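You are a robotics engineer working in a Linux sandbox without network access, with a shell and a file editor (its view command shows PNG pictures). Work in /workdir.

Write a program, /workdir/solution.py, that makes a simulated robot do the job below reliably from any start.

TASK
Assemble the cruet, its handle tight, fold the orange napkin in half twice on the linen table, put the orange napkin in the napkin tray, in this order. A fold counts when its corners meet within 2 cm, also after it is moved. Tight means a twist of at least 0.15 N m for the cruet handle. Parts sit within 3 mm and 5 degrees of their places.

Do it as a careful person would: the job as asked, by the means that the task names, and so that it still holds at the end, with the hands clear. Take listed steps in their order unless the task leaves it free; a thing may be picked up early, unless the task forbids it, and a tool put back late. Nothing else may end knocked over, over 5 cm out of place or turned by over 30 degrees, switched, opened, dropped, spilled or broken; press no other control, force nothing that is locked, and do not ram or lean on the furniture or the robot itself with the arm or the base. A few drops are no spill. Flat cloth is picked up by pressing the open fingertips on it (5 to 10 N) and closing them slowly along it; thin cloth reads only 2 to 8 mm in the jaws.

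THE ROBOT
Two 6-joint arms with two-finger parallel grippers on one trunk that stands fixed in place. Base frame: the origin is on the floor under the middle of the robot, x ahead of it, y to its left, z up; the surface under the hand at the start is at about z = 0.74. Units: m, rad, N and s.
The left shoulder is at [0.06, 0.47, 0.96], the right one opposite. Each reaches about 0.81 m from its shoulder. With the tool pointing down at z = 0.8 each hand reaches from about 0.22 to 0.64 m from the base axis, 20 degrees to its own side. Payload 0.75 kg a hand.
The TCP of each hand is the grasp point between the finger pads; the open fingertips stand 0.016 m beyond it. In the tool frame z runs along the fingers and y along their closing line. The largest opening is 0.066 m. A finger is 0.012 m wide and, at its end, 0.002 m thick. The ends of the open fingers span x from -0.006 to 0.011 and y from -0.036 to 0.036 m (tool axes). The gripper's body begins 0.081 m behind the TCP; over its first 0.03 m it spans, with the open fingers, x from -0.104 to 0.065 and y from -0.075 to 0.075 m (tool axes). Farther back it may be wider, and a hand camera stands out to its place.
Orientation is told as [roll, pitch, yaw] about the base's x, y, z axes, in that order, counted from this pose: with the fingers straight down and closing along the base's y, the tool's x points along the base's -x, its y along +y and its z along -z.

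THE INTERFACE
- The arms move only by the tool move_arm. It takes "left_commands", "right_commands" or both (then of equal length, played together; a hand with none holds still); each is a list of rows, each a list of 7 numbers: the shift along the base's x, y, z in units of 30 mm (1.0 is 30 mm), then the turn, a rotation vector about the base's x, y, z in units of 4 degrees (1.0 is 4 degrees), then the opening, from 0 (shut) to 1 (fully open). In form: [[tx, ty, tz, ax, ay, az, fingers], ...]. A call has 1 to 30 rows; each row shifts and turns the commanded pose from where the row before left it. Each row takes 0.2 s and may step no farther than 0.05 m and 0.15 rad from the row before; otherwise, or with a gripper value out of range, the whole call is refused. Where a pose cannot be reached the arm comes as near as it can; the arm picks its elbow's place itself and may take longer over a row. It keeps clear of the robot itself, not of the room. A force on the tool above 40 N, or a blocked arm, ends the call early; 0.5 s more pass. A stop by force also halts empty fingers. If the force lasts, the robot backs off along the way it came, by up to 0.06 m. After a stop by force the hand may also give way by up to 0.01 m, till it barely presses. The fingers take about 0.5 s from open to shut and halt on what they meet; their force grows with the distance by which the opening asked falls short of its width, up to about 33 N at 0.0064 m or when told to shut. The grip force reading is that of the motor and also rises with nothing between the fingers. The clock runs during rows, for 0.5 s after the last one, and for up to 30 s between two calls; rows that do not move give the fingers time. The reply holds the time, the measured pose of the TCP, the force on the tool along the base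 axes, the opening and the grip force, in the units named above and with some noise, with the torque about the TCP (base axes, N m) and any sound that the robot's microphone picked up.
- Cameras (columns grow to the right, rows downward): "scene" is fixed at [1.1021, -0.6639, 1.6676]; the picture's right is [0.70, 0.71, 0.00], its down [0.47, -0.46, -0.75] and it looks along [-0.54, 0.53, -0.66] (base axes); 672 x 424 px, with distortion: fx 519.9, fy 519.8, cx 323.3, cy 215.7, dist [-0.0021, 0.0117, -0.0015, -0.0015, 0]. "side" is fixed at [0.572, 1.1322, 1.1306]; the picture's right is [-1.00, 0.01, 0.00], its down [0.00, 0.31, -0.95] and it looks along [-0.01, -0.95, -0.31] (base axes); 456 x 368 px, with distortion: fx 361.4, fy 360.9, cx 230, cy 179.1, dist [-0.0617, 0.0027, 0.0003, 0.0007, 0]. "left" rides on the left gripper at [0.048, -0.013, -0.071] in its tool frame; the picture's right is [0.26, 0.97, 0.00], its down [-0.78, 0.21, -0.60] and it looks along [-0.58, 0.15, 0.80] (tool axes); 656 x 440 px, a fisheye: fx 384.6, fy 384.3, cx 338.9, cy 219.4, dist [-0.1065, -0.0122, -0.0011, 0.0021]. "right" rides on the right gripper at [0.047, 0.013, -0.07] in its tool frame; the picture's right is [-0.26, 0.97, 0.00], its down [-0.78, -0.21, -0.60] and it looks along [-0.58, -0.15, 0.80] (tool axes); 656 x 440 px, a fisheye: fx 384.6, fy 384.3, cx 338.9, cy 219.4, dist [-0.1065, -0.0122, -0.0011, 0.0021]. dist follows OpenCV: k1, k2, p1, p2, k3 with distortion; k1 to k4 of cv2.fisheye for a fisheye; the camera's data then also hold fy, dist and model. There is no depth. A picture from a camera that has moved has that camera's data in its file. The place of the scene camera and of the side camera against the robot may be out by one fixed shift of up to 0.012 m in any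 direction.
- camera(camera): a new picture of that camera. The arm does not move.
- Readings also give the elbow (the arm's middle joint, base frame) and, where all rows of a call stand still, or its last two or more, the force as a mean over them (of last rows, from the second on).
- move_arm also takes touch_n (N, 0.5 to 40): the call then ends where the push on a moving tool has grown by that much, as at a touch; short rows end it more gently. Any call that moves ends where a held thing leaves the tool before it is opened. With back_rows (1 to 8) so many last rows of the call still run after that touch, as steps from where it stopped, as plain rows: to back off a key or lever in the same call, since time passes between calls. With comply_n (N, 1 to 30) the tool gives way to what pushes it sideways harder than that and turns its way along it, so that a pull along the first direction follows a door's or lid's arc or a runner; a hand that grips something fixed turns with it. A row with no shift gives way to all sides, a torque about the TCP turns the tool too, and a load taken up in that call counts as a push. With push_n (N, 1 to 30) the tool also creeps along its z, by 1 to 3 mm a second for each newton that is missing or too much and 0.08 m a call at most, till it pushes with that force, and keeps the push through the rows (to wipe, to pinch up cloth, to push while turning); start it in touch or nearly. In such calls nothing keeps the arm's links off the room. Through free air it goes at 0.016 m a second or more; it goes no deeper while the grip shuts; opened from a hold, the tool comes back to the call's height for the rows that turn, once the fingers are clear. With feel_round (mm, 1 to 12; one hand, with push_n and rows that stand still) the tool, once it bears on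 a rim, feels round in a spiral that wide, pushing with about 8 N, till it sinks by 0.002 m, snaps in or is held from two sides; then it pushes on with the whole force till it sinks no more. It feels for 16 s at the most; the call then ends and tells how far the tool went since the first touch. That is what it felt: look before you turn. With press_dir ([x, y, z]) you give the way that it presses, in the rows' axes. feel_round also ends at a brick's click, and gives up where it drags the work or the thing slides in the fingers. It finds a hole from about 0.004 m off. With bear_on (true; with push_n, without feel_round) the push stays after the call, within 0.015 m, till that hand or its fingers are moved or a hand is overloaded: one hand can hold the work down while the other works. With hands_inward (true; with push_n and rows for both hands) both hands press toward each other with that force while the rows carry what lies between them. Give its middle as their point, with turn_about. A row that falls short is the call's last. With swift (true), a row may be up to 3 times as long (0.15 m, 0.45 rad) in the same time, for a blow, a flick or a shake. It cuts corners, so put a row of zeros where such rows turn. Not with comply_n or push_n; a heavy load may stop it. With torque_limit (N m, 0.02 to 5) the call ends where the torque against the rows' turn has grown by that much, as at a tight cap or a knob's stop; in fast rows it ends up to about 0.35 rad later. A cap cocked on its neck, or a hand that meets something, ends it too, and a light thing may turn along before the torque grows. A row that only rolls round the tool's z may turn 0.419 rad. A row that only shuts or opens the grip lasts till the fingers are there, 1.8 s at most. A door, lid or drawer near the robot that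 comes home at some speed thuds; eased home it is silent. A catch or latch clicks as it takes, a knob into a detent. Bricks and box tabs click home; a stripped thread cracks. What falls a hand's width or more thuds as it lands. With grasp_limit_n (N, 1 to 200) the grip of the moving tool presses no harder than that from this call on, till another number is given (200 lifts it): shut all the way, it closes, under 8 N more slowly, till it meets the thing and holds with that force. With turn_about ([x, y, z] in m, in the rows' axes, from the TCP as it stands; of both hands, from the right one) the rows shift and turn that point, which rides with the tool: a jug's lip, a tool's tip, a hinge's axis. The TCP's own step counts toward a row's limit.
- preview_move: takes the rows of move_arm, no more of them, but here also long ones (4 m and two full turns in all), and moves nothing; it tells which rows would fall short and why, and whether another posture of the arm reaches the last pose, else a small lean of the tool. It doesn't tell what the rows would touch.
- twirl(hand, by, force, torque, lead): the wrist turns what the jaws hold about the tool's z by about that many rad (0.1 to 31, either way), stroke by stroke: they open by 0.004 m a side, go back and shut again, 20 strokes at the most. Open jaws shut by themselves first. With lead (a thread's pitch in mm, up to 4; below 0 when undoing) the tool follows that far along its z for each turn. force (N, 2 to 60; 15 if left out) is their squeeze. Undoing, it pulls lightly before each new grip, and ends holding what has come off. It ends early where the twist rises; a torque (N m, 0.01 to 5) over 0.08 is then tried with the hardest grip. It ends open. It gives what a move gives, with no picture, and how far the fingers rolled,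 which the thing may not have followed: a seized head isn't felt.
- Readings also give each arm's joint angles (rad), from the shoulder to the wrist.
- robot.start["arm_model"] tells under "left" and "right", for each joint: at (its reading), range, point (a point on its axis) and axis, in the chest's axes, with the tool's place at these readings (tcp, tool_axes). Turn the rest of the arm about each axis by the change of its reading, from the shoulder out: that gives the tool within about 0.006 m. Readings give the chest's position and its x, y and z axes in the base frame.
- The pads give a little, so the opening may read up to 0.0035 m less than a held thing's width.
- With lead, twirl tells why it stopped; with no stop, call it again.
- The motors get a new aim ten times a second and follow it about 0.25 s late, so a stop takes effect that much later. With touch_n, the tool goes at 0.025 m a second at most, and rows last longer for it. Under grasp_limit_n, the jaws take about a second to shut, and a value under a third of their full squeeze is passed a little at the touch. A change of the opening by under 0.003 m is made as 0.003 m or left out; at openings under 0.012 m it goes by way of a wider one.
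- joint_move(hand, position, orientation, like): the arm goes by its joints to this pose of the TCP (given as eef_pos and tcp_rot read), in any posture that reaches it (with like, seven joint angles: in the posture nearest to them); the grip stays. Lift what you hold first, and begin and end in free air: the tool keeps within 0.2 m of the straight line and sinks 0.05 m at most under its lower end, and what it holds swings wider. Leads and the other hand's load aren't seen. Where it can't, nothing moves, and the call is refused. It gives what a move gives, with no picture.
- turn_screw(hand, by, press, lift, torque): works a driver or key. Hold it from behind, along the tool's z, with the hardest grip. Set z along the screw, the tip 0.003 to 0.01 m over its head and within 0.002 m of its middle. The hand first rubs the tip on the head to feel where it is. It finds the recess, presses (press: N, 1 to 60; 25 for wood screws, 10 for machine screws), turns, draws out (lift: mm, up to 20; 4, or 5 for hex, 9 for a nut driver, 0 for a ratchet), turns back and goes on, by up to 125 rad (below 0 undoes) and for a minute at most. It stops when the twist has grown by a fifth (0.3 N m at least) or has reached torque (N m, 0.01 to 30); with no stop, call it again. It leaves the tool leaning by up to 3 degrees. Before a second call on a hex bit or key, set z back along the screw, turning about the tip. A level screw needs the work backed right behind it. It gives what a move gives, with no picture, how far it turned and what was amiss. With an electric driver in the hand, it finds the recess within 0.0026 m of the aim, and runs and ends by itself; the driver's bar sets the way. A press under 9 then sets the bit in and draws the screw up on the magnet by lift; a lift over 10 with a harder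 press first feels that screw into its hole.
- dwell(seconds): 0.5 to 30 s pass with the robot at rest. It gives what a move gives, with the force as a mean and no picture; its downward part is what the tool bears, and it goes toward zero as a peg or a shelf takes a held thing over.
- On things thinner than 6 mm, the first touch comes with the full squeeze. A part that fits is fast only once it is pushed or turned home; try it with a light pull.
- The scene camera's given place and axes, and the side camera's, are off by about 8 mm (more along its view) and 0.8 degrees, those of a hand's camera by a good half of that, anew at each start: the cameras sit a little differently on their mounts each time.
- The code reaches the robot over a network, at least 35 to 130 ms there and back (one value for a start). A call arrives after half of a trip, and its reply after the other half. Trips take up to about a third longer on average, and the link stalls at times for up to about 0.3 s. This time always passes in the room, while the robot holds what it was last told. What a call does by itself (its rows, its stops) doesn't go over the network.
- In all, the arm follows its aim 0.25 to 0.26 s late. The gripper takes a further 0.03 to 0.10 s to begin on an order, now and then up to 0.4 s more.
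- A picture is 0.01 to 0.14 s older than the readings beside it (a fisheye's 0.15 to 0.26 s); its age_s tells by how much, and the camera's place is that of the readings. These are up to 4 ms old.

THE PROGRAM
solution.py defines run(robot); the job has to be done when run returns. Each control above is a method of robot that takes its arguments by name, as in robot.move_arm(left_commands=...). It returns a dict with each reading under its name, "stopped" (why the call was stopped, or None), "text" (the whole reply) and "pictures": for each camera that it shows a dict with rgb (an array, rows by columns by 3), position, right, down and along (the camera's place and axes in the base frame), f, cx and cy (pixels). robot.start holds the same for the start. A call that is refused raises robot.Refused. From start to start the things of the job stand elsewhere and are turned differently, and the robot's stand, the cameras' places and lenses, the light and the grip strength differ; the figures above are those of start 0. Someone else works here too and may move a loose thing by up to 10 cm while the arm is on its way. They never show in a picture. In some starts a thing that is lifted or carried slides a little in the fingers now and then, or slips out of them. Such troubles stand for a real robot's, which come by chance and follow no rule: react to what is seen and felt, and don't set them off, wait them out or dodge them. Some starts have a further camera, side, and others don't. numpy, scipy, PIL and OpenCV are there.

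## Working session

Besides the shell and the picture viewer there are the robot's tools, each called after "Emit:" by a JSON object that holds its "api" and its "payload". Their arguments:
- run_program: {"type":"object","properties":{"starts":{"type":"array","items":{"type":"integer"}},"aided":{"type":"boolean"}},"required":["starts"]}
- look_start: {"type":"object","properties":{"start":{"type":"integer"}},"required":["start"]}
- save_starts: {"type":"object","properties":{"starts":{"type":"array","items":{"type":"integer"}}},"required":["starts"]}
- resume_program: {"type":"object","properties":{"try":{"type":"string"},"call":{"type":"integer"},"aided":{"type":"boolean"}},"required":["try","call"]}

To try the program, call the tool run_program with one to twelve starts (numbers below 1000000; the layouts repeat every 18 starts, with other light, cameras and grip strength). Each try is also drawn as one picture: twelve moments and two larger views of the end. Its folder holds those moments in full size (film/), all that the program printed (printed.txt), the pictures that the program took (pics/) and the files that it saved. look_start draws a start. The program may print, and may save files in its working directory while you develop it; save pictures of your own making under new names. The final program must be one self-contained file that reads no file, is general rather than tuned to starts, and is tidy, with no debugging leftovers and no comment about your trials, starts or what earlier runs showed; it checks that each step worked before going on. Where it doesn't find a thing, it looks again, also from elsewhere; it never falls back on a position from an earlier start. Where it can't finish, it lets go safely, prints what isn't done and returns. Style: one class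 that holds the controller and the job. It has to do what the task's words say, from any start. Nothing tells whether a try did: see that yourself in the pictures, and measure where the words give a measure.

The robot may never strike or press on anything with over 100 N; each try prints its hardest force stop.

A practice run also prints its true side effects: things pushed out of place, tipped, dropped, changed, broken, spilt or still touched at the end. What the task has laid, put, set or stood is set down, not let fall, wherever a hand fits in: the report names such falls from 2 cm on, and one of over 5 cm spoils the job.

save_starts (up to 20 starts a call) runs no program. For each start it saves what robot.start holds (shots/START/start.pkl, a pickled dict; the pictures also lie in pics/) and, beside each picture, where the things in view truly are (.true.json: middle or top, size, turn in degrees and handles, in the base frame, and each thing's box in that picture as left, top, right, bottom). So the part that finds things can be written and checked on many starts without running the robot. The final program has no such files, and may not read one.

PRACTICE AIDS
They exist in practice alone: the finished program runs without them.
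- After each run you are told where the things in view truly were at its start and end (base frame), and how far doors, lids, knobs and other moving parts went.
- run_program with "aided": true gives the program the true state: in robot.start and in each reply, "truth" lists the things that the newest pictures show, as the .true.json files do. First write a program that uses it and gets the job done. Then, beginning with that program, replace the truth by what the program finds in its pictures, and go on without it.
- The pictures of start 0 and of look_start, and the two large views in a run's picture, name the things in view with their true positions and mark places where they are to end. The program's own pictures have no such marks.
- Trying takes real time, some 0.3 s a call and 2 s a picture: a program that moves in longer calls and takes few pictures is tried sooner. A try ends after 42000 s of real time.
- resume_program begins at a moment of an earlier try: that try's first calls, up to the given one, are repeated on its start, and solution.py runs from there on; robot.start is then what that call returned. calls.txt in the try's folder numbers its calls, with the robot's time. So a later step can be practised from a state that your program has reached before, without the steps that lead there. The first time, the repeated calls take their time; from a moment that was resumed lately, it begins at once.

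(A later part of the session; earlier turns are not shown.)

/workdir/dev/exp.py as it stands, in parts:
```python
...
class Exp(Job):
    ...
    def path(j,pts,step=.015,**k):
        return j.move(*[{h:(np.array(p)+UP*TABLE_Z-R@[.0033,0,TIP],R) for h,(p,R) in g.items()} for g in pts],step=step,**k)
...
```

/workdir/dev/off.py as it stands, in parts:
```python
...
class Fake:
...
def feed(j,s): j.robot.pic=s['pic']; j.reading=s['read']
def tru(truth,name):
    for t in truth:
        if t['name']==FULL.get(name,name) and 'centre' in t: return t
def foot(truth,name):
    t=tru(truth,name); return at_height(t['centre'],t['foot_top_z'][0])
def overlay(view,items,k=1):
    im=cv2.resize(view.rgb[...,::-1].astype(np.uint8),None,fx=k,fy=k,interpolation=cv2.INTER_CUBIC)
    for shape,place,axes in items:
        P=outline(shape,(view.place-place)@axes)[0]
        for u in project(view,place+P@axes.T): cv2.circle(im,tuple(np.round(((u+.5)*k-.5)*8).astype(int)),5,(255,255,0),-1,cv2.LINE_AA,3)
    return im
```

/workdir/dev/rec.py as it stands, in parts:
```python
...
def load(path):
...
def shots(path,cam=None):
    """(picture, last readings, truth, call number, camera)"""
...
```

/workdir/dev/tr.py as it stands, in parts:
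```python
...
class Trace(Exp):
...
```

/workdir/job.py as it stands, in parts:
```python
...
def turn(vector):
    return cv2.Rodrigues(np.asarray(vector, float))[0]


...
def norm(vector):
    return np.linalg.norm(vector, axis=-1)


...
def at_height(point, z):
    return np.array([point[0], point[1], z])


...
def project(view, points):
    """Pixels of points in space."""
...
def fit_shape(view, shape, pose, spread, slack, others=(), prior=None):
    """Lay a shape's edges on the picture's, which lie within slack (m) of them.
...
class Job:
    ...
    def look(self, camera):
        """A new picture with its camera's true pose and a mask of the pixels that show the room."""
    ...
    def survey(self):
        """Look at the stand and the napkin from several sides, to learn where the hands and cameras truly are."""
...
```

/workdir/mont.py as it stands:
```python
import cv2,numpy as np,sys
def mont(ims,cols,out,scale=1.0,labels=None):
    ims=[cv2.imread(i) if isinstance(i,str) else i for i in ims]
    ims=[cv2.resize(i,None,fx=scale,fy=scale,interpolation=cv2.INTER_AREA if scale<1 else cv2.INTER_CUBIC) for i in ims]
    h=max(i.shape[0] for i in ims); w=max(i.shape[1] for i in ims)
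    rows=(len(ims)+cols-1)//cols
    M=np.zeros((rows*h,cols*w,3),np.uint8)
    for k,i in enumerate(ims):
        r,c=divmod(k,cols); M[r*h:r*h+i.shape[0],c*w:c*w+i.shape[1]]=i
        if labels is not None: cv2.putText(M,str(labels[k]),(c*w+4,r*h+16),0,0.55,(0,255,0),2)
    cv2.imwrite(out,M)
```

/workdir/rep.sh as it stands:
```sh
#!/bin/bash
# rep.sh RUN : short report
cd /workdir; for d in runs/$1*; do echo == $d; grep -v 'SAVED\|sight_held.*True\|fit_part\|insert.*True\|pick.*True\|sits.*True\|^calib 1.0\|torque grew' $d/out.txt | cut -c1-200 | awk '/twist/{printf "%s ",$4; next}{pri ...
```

```bash
cd /workdir; ./rep.sh 022
```

```text
== runs/022_start2
[29-31] take_stock ->  
[31-35] pick column -> False w0.0431 fit(484.2 -314.2 756.6) s0.00 n2 c0.00
[39-39] sits column -> False fit(482.0 -319.1 756.1) s0.28 n78 c1.00 seen(-7.3 0.8 -0.0) true(11.0 -126.0 -12.0) tilt0
[39-43] take_stock ->  
[43-47] pick column -> False w0.0431 fit(485.2 -313.1 755.5) s0.00 n11 c0.00
[51-51] sits column -> False fit(482.2 -318.4 756.1) s0.28 n78 c1.00 seen(-7.0 1.6 -0.2) true(11.0 -126.0 -12.0) tilt0
[51-55] take_stock ->  
[55-59] pick column -> False w0.0431 fit(485.4 -312.4 755.6) s0.00 n7 c0.00
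[63-63] sits column -> False fit(482.3 -318.5 755.6) s0.30 n113 c0.97 seen(-7.0 1.5 -0.7) true(11.0 -126.0 -12.0) tilt0
[63-67] take_stock ->  
[67-71] pick column -> False w0.0431 fit(484.3 -313.4 755.7) s0.00 n1 c0.00
[75-75] sits column -> False fit(480.9 -312.1 756.9) s0.34 n83 c0.53 seen(-8.6 7.8 0.2) true(11.0 -126.0 -12.0) tilt0
[75-79] take_stock ->  
[79-83] pick column -> False w0.0431 fit(485.1 -312.4 755.5) s0.00 n11 c0.00
[87-87] sits column -> False fit(483.3 -317.4 755.9) s0.29 n87 c1.00 seen(-6.3 2.5 -0.4) true(11.0 -126.0 -12.0) tilt0
[87-91] take_stock ->  
[91-95] pick column -> False w0.0431 fit(484.2 -313.4 755.6) s0.00 n1 c0.00
[99-99] sits column -> False fit(483.1 -317.4 755.8) s0.30 n113 c0.93 seen(-6.5 2.3 -1.1) true(11.0 -126.0 -12.0) tilt0
[99-103] take_stock ->  
Traceback (most recent call last):
  File "solution.py", line 6, in run
    j.survey(); j.save('survey'); j.assemble_cruet(); j.save('cruet')
                                  ~~~~~~~~~~~~~~~~^^
  File "/workdir/job.py", line 1008, in assemble_cruet
  File "/workdir/dev/tr.py", line 41, in f
    r=getattr(super(Trace,s),name)(*a,**k)
job.Unfinished: the column is not in its place on the stand
== runs/022_start3
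[26-34] take_stock ->  
-0.060 -0.060 -0.040   !! [194] cruet handle (489.0 -325.0 844.0) -> (491.0 -323.0 832.0) -78.0 tilt 0
-0.070 -0.030 0.290 0.370 0.380 [159-226] tighten -> None (0, 'true(0.0 0.0 0.0) tilt0', [([0.492, -0.322, 0.831], -49.0), ([0.492, -0.322, 0.783], -91.0)])
== runs/022_start4
calib 0.9861111111111112 [ 0.1 -0.2 -0.  -1.1  1.5  3.5] [ 0.5  0.1 -0.5 -0.9 -1.9 -2.3] [('s', 4), ('l', 4), ('r', 4), ('l', 1), ('r', 4), ('l', 4), ('r', 6), ('l', 1), ('r', 3), ('l', 1), ('r', 2), 
[28-36] take_stock ->  
-0.070 -0.040   !! [174] cruet handle (484.0 -325.0 845.0) -> (488.0 -322.0 833.0) -103.0 tilt 0
-0.090 -0.070 -0.110 0.320 0.350 0.400 [148-223] tighten -> None (0, 'true(0.0 0.0 0.0) tilt0', [([0.49, -0.321, 0.831], -46.0), ([0.49, -0.321, 0.783], -90.0)])
== runs/022_start5
[26-34] take_stock ->  
[65-66] wiggle right 0.003 -> None 
[145-145] sits handle -> False fit(487.7 -325.4 812.5) s0.45 n106 c0.90 seen(0.3 1.0 2.1) true(0.0 0.0 3.0) tilt0
[145-147] take_stock ->  
  !! [153] pepper pot (522.0 -291.0 794.0) -> (509.0 -293.0 787.0) -110.0 tilt 0
  !! [153] cruet stand (489.0 -324.0 783.0) -> (477.0 -327.0 783.0) -89.0 tilt 0
Traceback (most recent call last):
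  File "solution.py", line 6, in run
    j.survey(); j.save('survey'); j.assemble_cruet(); j.save('cruet')
                                  ~~~~~~~~~~~~~~~~^^
  File "/workdir/job.py", line 1008, in assemble_cruet
  File "/workdir/dev/tr.py", line 41, in f
    r=getattr(super(Trace,s),name)(*a,**k)
  File "/workdir/dev/tr.py", line 41, in f
    r=getattr(super(Trace,s),name)(*a,**k)
  File "/workdir/job.py", line 925, in insert
    self.note_stand(self.find_stand(STANDING))
                    ~~~~~~~~~~~~~~~^^^^^^^^^^
  File "/workdir/job.py", line 774, in find_stand
    raise Unfinished("the cruet stand is not to be seen")
job.Unfinished: the cruet stand is not to be seen
== runs/022_start6
[26-28] take_stock ->  
[57-58] wiggle right 0.003 -> None 
-0.050 -0.090 -0.140   !! [177] cruet handle (490.0 -328.0 844.0) -> (493.0 -326.0 832.0) -81.0 tilt 0
-0.100 -0.140 0.510 0.420 0.450 [133-211] tighten -> None (0, 'true(0.0 0.0 0.0) tilt0', [([0.496, -0.326, 0.831], -66.0), ([0.496, -0.326, 0.783], -91.0)])
== runs/022_start7
[31-39] take_stock ->  
-0.080 -0.060 -0.070 -0.100 -0.060 0.430 0.500 0.490 [144-209] tighten -> None (0, 'true(0.0 0.0 0.0) tilt0', [([0.491, -0.321, 0.831], -52.0), ([0.491, -0.321, 0.783], -92.0)])
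== runs/022_start8
[26-34] take_stock ->  
[51-55] pick pepper -> False w0.0644 
[59-59] sits pepper -> False fit(514.7 -291.0 756.0) s0.12 n162 c0.00 seen true(-166.3 -50.3 -12.0) tilt0
[59-61] take_stock ->  
[61-65] pick pepper -> False w0.0644 
[69-69] sits pepper -> False fit(517.4 -290.1 754.6) s0.13 n159 c0.00 seen true(-166.3 -50.3 -12.0) tilt0
[69-83] take_stock ->  
[83-87] pick pepper -> False w0.0644 
[91-91] sits pepper -> False fit(514.7 -290.9 756.0) s0.12 n146 c0.00 seen true(-166.3 -50.3 -12.0) tilt0
[91-105] take_stock ->  
[105-109] pick pepper -> False w0.0644 
[113-113] sits pepper -> False fit(514.8 -291.1 756.0) s0.12 n161 c0.00 seen true(-166.3 -50.3 -12.0) tilt0
[113-115] take_stock ->  
[115-119] pick pepper -> False w0.0644 
[123-123] sits pepper -> False fit(515.1 -290.8 755.7) s0.14 n145 c0.00 seen true(-166.3 -50.3 -12.0) tilt0
[123-125] take_stock ->  
[125-129] pick pepper -> False w0.0644 
[133-133] sits pepper -> False fit(516.6 -290.4 754.6) s0.14 n153 c0.00 seen true(-166.3 -50.3 -12.0) tilt0
[133-147] take_stock ->  
Traceback (most recent call last):
  File "solution.py", line 6, in run
    j.survey(); j.save('survey'); j.assemble_cruet(); j.save('cruet')
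                                  ~~~~~~~~~~~~~~~~^^
  File "/workdir/job.py", line 1008, in assemble_cruet
  File "/workdir/dev/tr.py", line 41, in f
    r=getattr(super(Trace,s),name)(*a,**k)
job.Unfinished: the pepper is not in its place on the stand
== runs/022_start9
[36-44] take_stock ->  
  !! [142] cruet handle (491.0 -329.0 843.0) -> (491.0 -332.0 844.0) -55.0 tilt 14
  !! [144] cruet handle (491.0 -332.0 844.0) -> (496.0 -327.0 842.0) -56.0 tilt 22
  !! [147] cruet handle (496.0 -327.0 842.0) -> (494.0 -327.0 843.0) -56.0 tilt 17
  !! [149] cruet handle (494.0 -327.0 843.0) -> (490.0 -324.0 843.0) -55.0 tilt 11
  !! [150] cruet handle (490.0 -324.0 843.0) -> (499.0 -321.0 840.0) -58.0 tilt 40
  !! [151] salt pot (521.0 -358.0 791.0) -> (493.0 -360.0 787.0) -150.0 tilt 0
  !! [151] pepper pot (522.0 -291.0 792.0) -> (492.0 -293.0 787.0) -109.0 tilt 0
  !! [151] oregano pot (456.0 -292.0 790.0) -> (426.0 -294.0 787.0) -104.0 tilt 0
  !! [151] mustard pot (456.0 -358.0 792.0) -> (427.0 -360.0 787.0) -65.0 tilt 0
  !! [151] cruet column (488.0 -324.0 784.0) -> (459.0 -327.0 783.0) -98.0 tilt 0
  !! [151] cruet handle (499.0 -321.0 840.0) -> (482.0 -322.0 821.0) -76.0 tilt 90
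  !! [151] cruet stand (489.0 -324.0 783.0) -> (459.0 -327.0 783.0) -89.0 tilt 0
[150-151] wiggle right 0.003 -> None 
  !! [154] cruet handle (482.0 -322.0 821.0) -> (554.0 -335.0 757.0) -164.0 tilt 84
[156-156] sits handle -> False fit(444.0 -341.7 810.2) s0.24 n65 c0.64 seen(-13.4 -13.0 -0.4) true(98.0 -7.0 -74.0) tilt84
[156-160] take_stock ->  
[162-164] take_stock ->  
[160-168] pick handle -> False w0.0466 fit(448.5 -322.8 810.8) s0.42 n48 c0.00
[172-172] sits handle -> False fit(463.2 -342.6 812.6) s0.28 n113 c0.03 seen(4.0 -12.5 1.9) true(97.0 -5.0 -74.0) tilt84
[172-186] take_stock ->  
[188-200] take_stock ->  
[202-216] take_stock ->  
[218-222] take_stock ->  
[224-238] take_stock ->  
[186-238] pick handle -> False w0.0468 fit(484.8 -355.3 767.0) s0.67 n65 c0.59
[242-242] sits handle -> False fit(463.7 -339.0 811.4) s0.23 n52 c0.05 seen(4.3 -8.4 -0.1) true(97.0 -5.0 -74.0) tilt84
[242-254] take_stock ->  
[256-270] take_stock ->  
[272-276] take_stock ->  
[278-292] take_stock ->  
[294-308] take_stock ->  
[254-308] pick handle -> False w0.0468 fit(552.9 -327.8 743.1) s0.61 n108 c0.90
[312-312] sits handle -> False fit(457.4 -325.6 811.5) s0.00 n14 c0.00 seen true(97.0 -5.0 -74.0) tilt84
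[312-326] take_stock ->  
[328-342] take_stock ->  
[344-348] take_stock ->  
[350-362] take_stock ->  
[364-378] take_stock ->  
[326-378] pick handle -> False w0.0468 fit(484.6 -355.6 768.1) s0.65 n65 c0.64
[382-382] sits handle -> False fit(462.8 -343.6 811.9) s0.42 n50 c0.12 seen(3.2 -12.8 -0.2) true(97.0 -5.0 -74.0) tilt84
[382-396] take_stock ->  
[398-402] take_stock ->  
[404-416] take_stock ->  
[418-432] take_stock ->  
[434-446] take_stock ->  
[396-446] pick handle -> False w0.0468 fit(488.4 -309.8 767.5) s0.70 n53 c0.72
[450-450] sits handle -> False fit(454.9 -320.6 810.5) s0.63 n42 c0.22 seen(-4.5 10.0 0.2) true(97.0 -5.0 -74.0) tilt84
[450-454] take_stock ->  
Traceback (most recent call last):
  File "solution.py", line 6, in run
    j.survey(); j.save('survey'); j.assemble_cruet(); j.save('cruet')
                                  ~~~~~~~~~~~~~~~~^^
  File "/workdir/job.py", line 1008, in assemble_cruet
  File "/workdir/dev/tr.py", line 41, in f
    r=getattr(super(Trace,s),name)(*a,**k)
job.Unfinished: the handle is not in its place on the stand
```

```bash
cd /workdir
sed -i 's/| cut -c1-200 |/| grep -v "^  File\\|^    \\|^Traceback" | cut -c1-170 | head -${2:-14} |/' rep.sh
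grep -h 'handle' runs/022_start9/out.txt | head -12 | cut -c1-180; grep -h 'sight_held handle\|sits handle\|pick handle' runs/022_start[34567]/out.txt | cut -c1-150
cat > tmp/pk.py <<'E'
import sys,glob,cv2; sys.path[:0]=['/workdir','/workdir/dev']
from mont import mont; from rec import *
# pk.py cols scale run:call,call ...
ims,L=[],[]
for a in sys.argv[3:]:
    r,ns=a.split(':'); S={s['n']:s for s in shots(glob.glob('/workdir/runs/'+r)[0])}
    for n in ns.split(','): ims.append(cv2.resize(S[int(n)]['pic']['rgb'][...,::-1].copy(),(656,440))); L.append(r+' '+n)
mont(ims,int(sys.argv[1]),'/workdir/tmp/m.png',float(sys.argv[2]),L)
E
python3 tmp/pk.py 3 .66 022_start2:31,33 022_start8:53,55 022_start5:145 022_start9:134,137,142,144
```

```text
[134-139] pick handle -> True w0.0246 
[141-141] sight_held handle -> True held(-2.5 1.3 34.3) pitch14.5 seen(3.7 -2.8 20.0) true(2.0 -5.0 11.0) tilt1
  !! [142] cruet handle (491.0 -329.0 843.0) -> (491.0 -332.0 844.0) -55.0 tilt 14
  !! [144] cruet handle (491.0 -332.0 844.0) -> (496.0 -327.0 842.0) -56.0 tilt 22
  !! [147] cruet handle (496.0 -327.0 842.0) -> (494.0 -327.0 843.0) -56.0 tilt 17
  !! [149] cruet handle (494.0 -327.0 843.0) -> (490.0 -324.0 843.0) -55.0 tilt 11
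  !! [150] cruet handle (490.0 -324.0 843.0) -> (499.0 -321.0 840.0) -58.0 tilt 40
  !! [151] cruet handle (499.0 -321.0 840.0) -> (482.0 -322.0 821.0) -76.0 tilt 90
[139-152] insert handle -> True (-9.9 3.5 -7.6)
  !! [154] cruet handle (482.0 -322.0 821.0) -> (554.0 -335.0 757.0) -164.0 tilt 84
[156-156] sits handle -> False fit(444.0 -341.7 810.2) s0.24 n65 c0.64 seen(-13.4 -13.0 -0.4) true(98.0 -7.0 -74.0) tilt84
[160-168] pick handle -> False w0.0466 fit(448.5 -322.8 810.8) s0.42 n48 c0.00
[139-146] pick handle -> True w0.0236 fit(548.5 -421.3 743.7) s0.72 n117 c0.80
[148-148] sight_held handle -> True held(-1.8 0.1 25.7) pitch1.0 seen(1.3 1.2 25.4) true(2.0 0.0 25.0) tilt1
[159-159] sits handle -> True fit(488.1 -325.2 811.3) s0.51 n105 c0.88 seen(0.7 1.3 1.2) true(0.0 0.0 3.0) tilt0
[133-138] pick handle -> True w0.0248 fit(550.8 -421.9 745.1) s0.64 n119 c0.78
[140-140] sight_held handle -> True held(-2.5 -0.2 30.0) pitch-0.5 seen(-3.4 -2.3 25.4) true(-4.0 -2.0 25.0) tilt0
[148-148] sits handle -> True fit(487.8 -324.4 813.3) s0.53 n109 c0.90 seen(0.6 1.1 1.9) true(0.0 0.0 3.0) tilt0
[127-132] pick handle -> True w0.0234 
[134-134] sight_held handle -> True held(-2.4 -0.1 25.6) pitch1.4 seen(-0.2 0.5 27.7) true(0.0 0.0 27.0) tilt0
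[145-145] sits handle -> False fit(487.7 -325.4 812.5) s0.45 n106 c0.90 seen(0.3 1.0 2.1) true(0.0 0.0 3.0) tilt0
[147-152] pick handle -> True w0.0246 fit(487.6 -326.1 813.5) s0.62 n119 c0.82
[154-154] sight_held handle -> True held(-3.6 -0.2 29.0) pitch0.4 seen(-3.7 -0.2 23.5) true(5.0 2.0 23.0) tilt1
[117-122] pick handle -> True w0.0232 fit(553.4 -421.6 744.9) s0.67 n118 c0.82
[124-124] sight_held handle -> True held(0.8 -0.1 24.1) pitch1.8 seen(1.1 -1.4 28.2) true(0.0 -2.0 26.0) tilt1
[133-133] sits handle -> True fit(491.8 -327.0 815.1) s0.73 n101 c0.88 seen(-0.7 0.0 3.7) true(0.0 0.0 3.0) tilt0
[128-133] pick handle -> True w0.0232 fit(550.0 -420.3 744.2) s0.66 n116 c0.85
[135-135] sight_held handle -> True held(-0.2 -0.2 24.9) pitch0.9 seen(-1.1 -0.9 22.6) true(-1.0 -1.0 22.0) tilt1
[144-144] sits handle -> True fit(488.8 -323.3 813.9) s0.61 n112 c0.88 seen(-0.5 0.5 3.1) true(0.0 0.0 3.0) tilt0Traceback (most recent call last):
  File "/workdir/tmp/pk.py", line 7, in <module>
    for n in ns.split(','): ims.append(cv2.resize(S[int(n)]['pic']['rgb'][...,::-1].copy(),(656,440))); L.append(r+' '+n)
                                                  ~^^^^^^^^
KeyError: 137
```

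View /workdir/tmp/m.png

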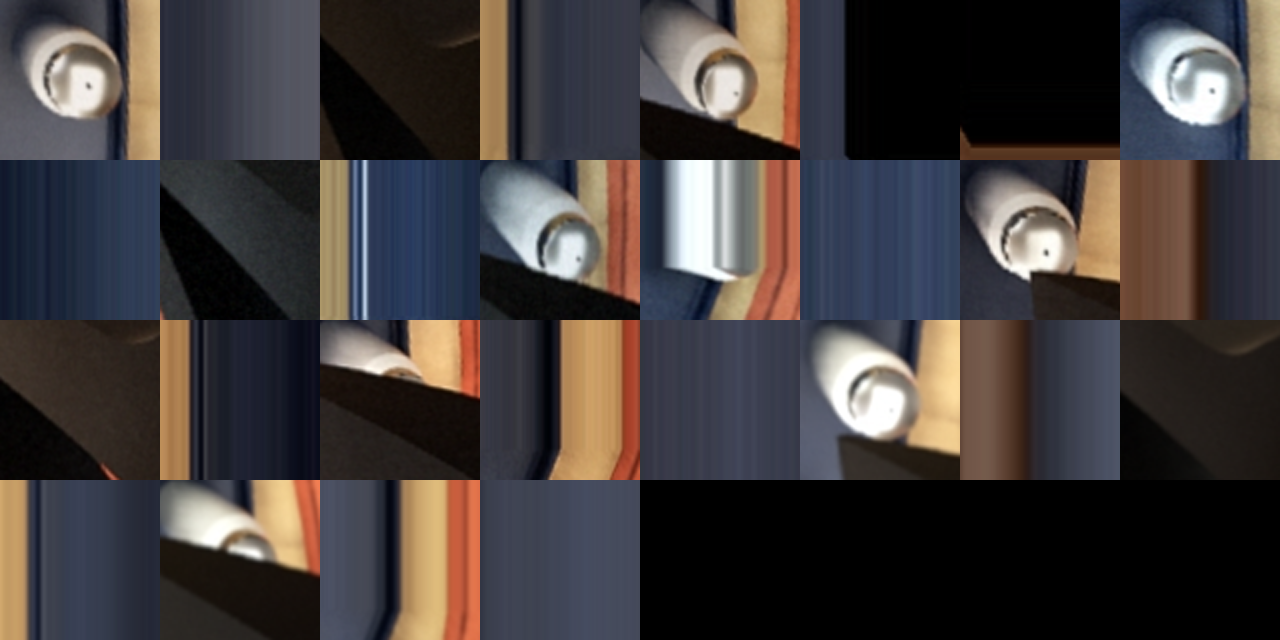

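```bash
cd /workdir && python3 tmp/pk.py 3 .66 022_start2:31 022_start8:53,55 022_start5:145 022_start9:138,141; python3 - <<'E'
import sys; sys.path[:0]=['/workdir/dev','/workdir']
from rec import *
for n,k,r in load('runs/022_start9'):
    if 136<=r.get('n',0)<=141:
        h=[t for t in r['truth'] if t['name']=='cruet handle']
        print(r['n'],n,r.get('right_eef_pos'),r.get('right_grip_width'),r.get('right_grasp_force'),h and (h[0]['centre'],h[0]['tilt']))
E
```

```text
136 camera None None None ([0.55, -0.42, 0.764], 0)
137 move_arm [0.55, -0.4214, 0.7726] 0.0465 0.1 ([0.55, -0.42, 0.764], 0)
138 camera None None None ([0.55, -0.42, 0.764], 0)
139 move_arm [0.5498, -0.4215, 0.7724] 0.0246 32.8 ([0.549, -0.422, 0.765], 0)
140 move_arm [0.4901, -0.3285, 0.8645] 0.0239 32.8 ([0.491, -0.329, 0.843], 1)
141 camera None None None ([0.491, -0.329, 0.843], 1)
```

View /workdir/tmp/m.png

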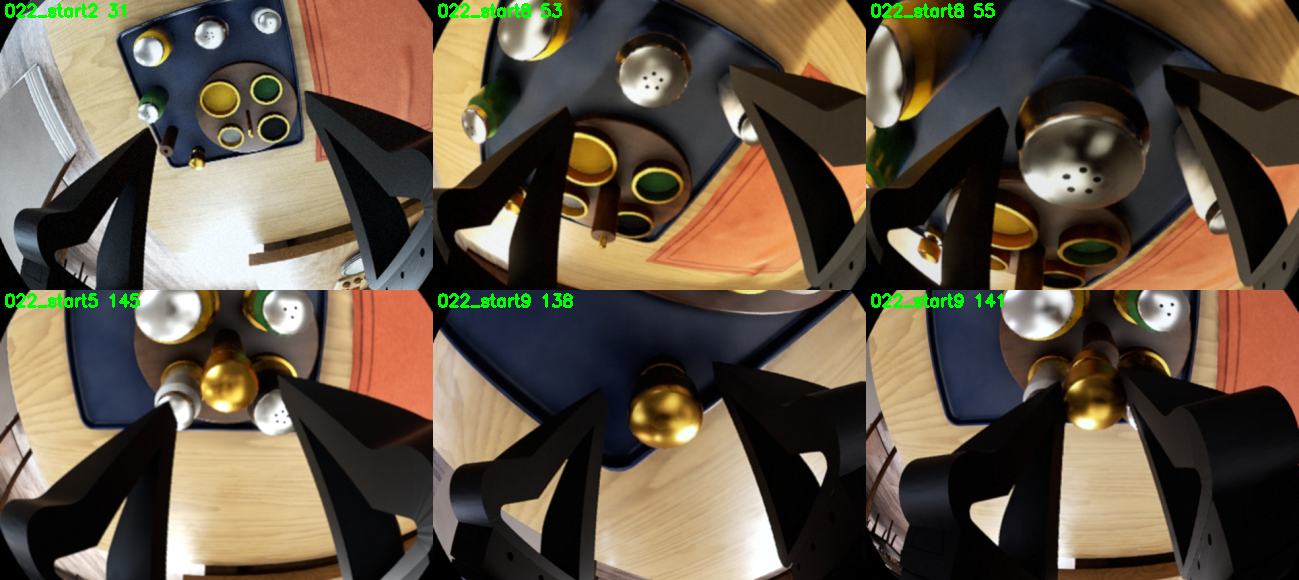

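```bash
cd /workdir
cat > dev/bench.py <<'E'
"""views of a run with calibrated Job and truth"""
from off import *
import pickle,glob
def views(pattern,cam='right',lo=0,hi=9999):
    for run in sorted(glob.glob('/workdir/runs/'+pattern)):
        d=pickle.load(open(run+'/survey.pkl','rb')); j=Job.__new__(Job); vars(j).update(d); j.robot=Fake(None)
        S=shots(run); T={}
        for s in S:
            for t in s['truth'] or []:
                if 'centre' in t: T[t['name']]=t
            if s['n']==0: c=np.mean([j.marks[n] for n in POTS],0); off=at_height(c-foot(list(T.values()),'stand'),0)
            if s['cam']!=cam or not max(lo,d['n'])<s['n']<=hi: continue
            L=list(T.values()); feed(j,s); j.stand=foot(L,'stand')+off,turn(UP*np.radians(tru(L,'stand')['yaw']+90))
            j.places={n:foot(L,n)+off for n in PARTS}; j.off=off
            yield run[-11:],s['n'],j,j.look(cam),L
E
cat > tmp/hd.py <<'E'
import sys; sys.path[:0]=['/workdir/dev','/workdir']
from bench import *
ims=[];lab=[]
for pat,ns in (('022_start5',(129,131,134,145)),('022_start9',(138,141)),('022_start6',(121,133))):
  for run,n,j,v,L in views(pat):
    if n not in ns: continue
    p=j.places['handle']; sh=PARTS['handle'].shape
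    f=fit_shape(v,sh,(p,UPRIGHT),STANDING,.003); k=norm(v.place-p-UP*.03)*32
    u=project(v,p+UP*.025)*k
    for im in (overlay(v,[],k),overlay(v,[(sh,f.place,f.axes)],k)): ims.append(cv2.convertScaleAbs(cv2.getRectSubPix(im,(330,440),tuple(u)),alpha=1.5)[::2,::2] if 0 else cv2.resize(cv2.convertScaleAbs(cv2.getRectSubPix(im,(400,520),tuple(u)),alpha=1.5),(220,286),interpolation=cv2.INTER_AREA)); lab.append(f'{n} {f.support:.2f}')
mont(ims,6,'tmp/m.png',1,lab)
E
python3 tmp/hd.py
```

```text
(no output)
```

View /workdir/tmp/m.png

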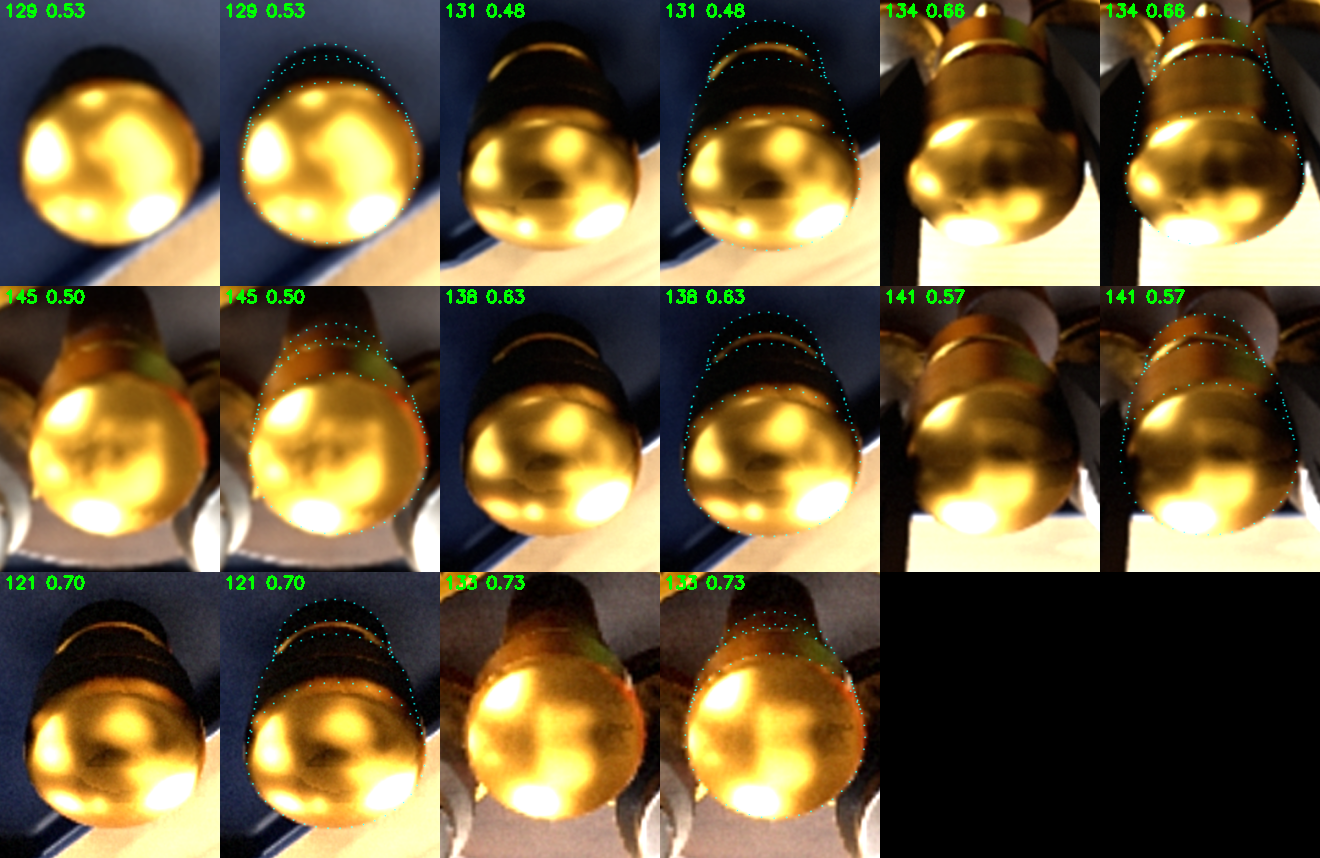

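```bash
cd /workdir && wc -l src/*.py dev/*.py
```

```text
   96 src/10_head.py
  303 src/20_geom.py
  255 src/30_control.py
  110 src/40_see.py
   50 src/45_survey.py
  196 src/50_cruet.py
   19 src/60_napkin_see.py
  104 dev/ba.py
   39 dev/ba2.py
   36 dev/ba3.py
   15 dev/bench.py
    4 dev/ed.py
   68 dev/exp.py
   34 dev/geo.py
   26 dev/kin.py
   17 dev/lint.py
   20 dev/off.py
   45 dev/rec.py
   49 dev/tr.py
 1486 total
```

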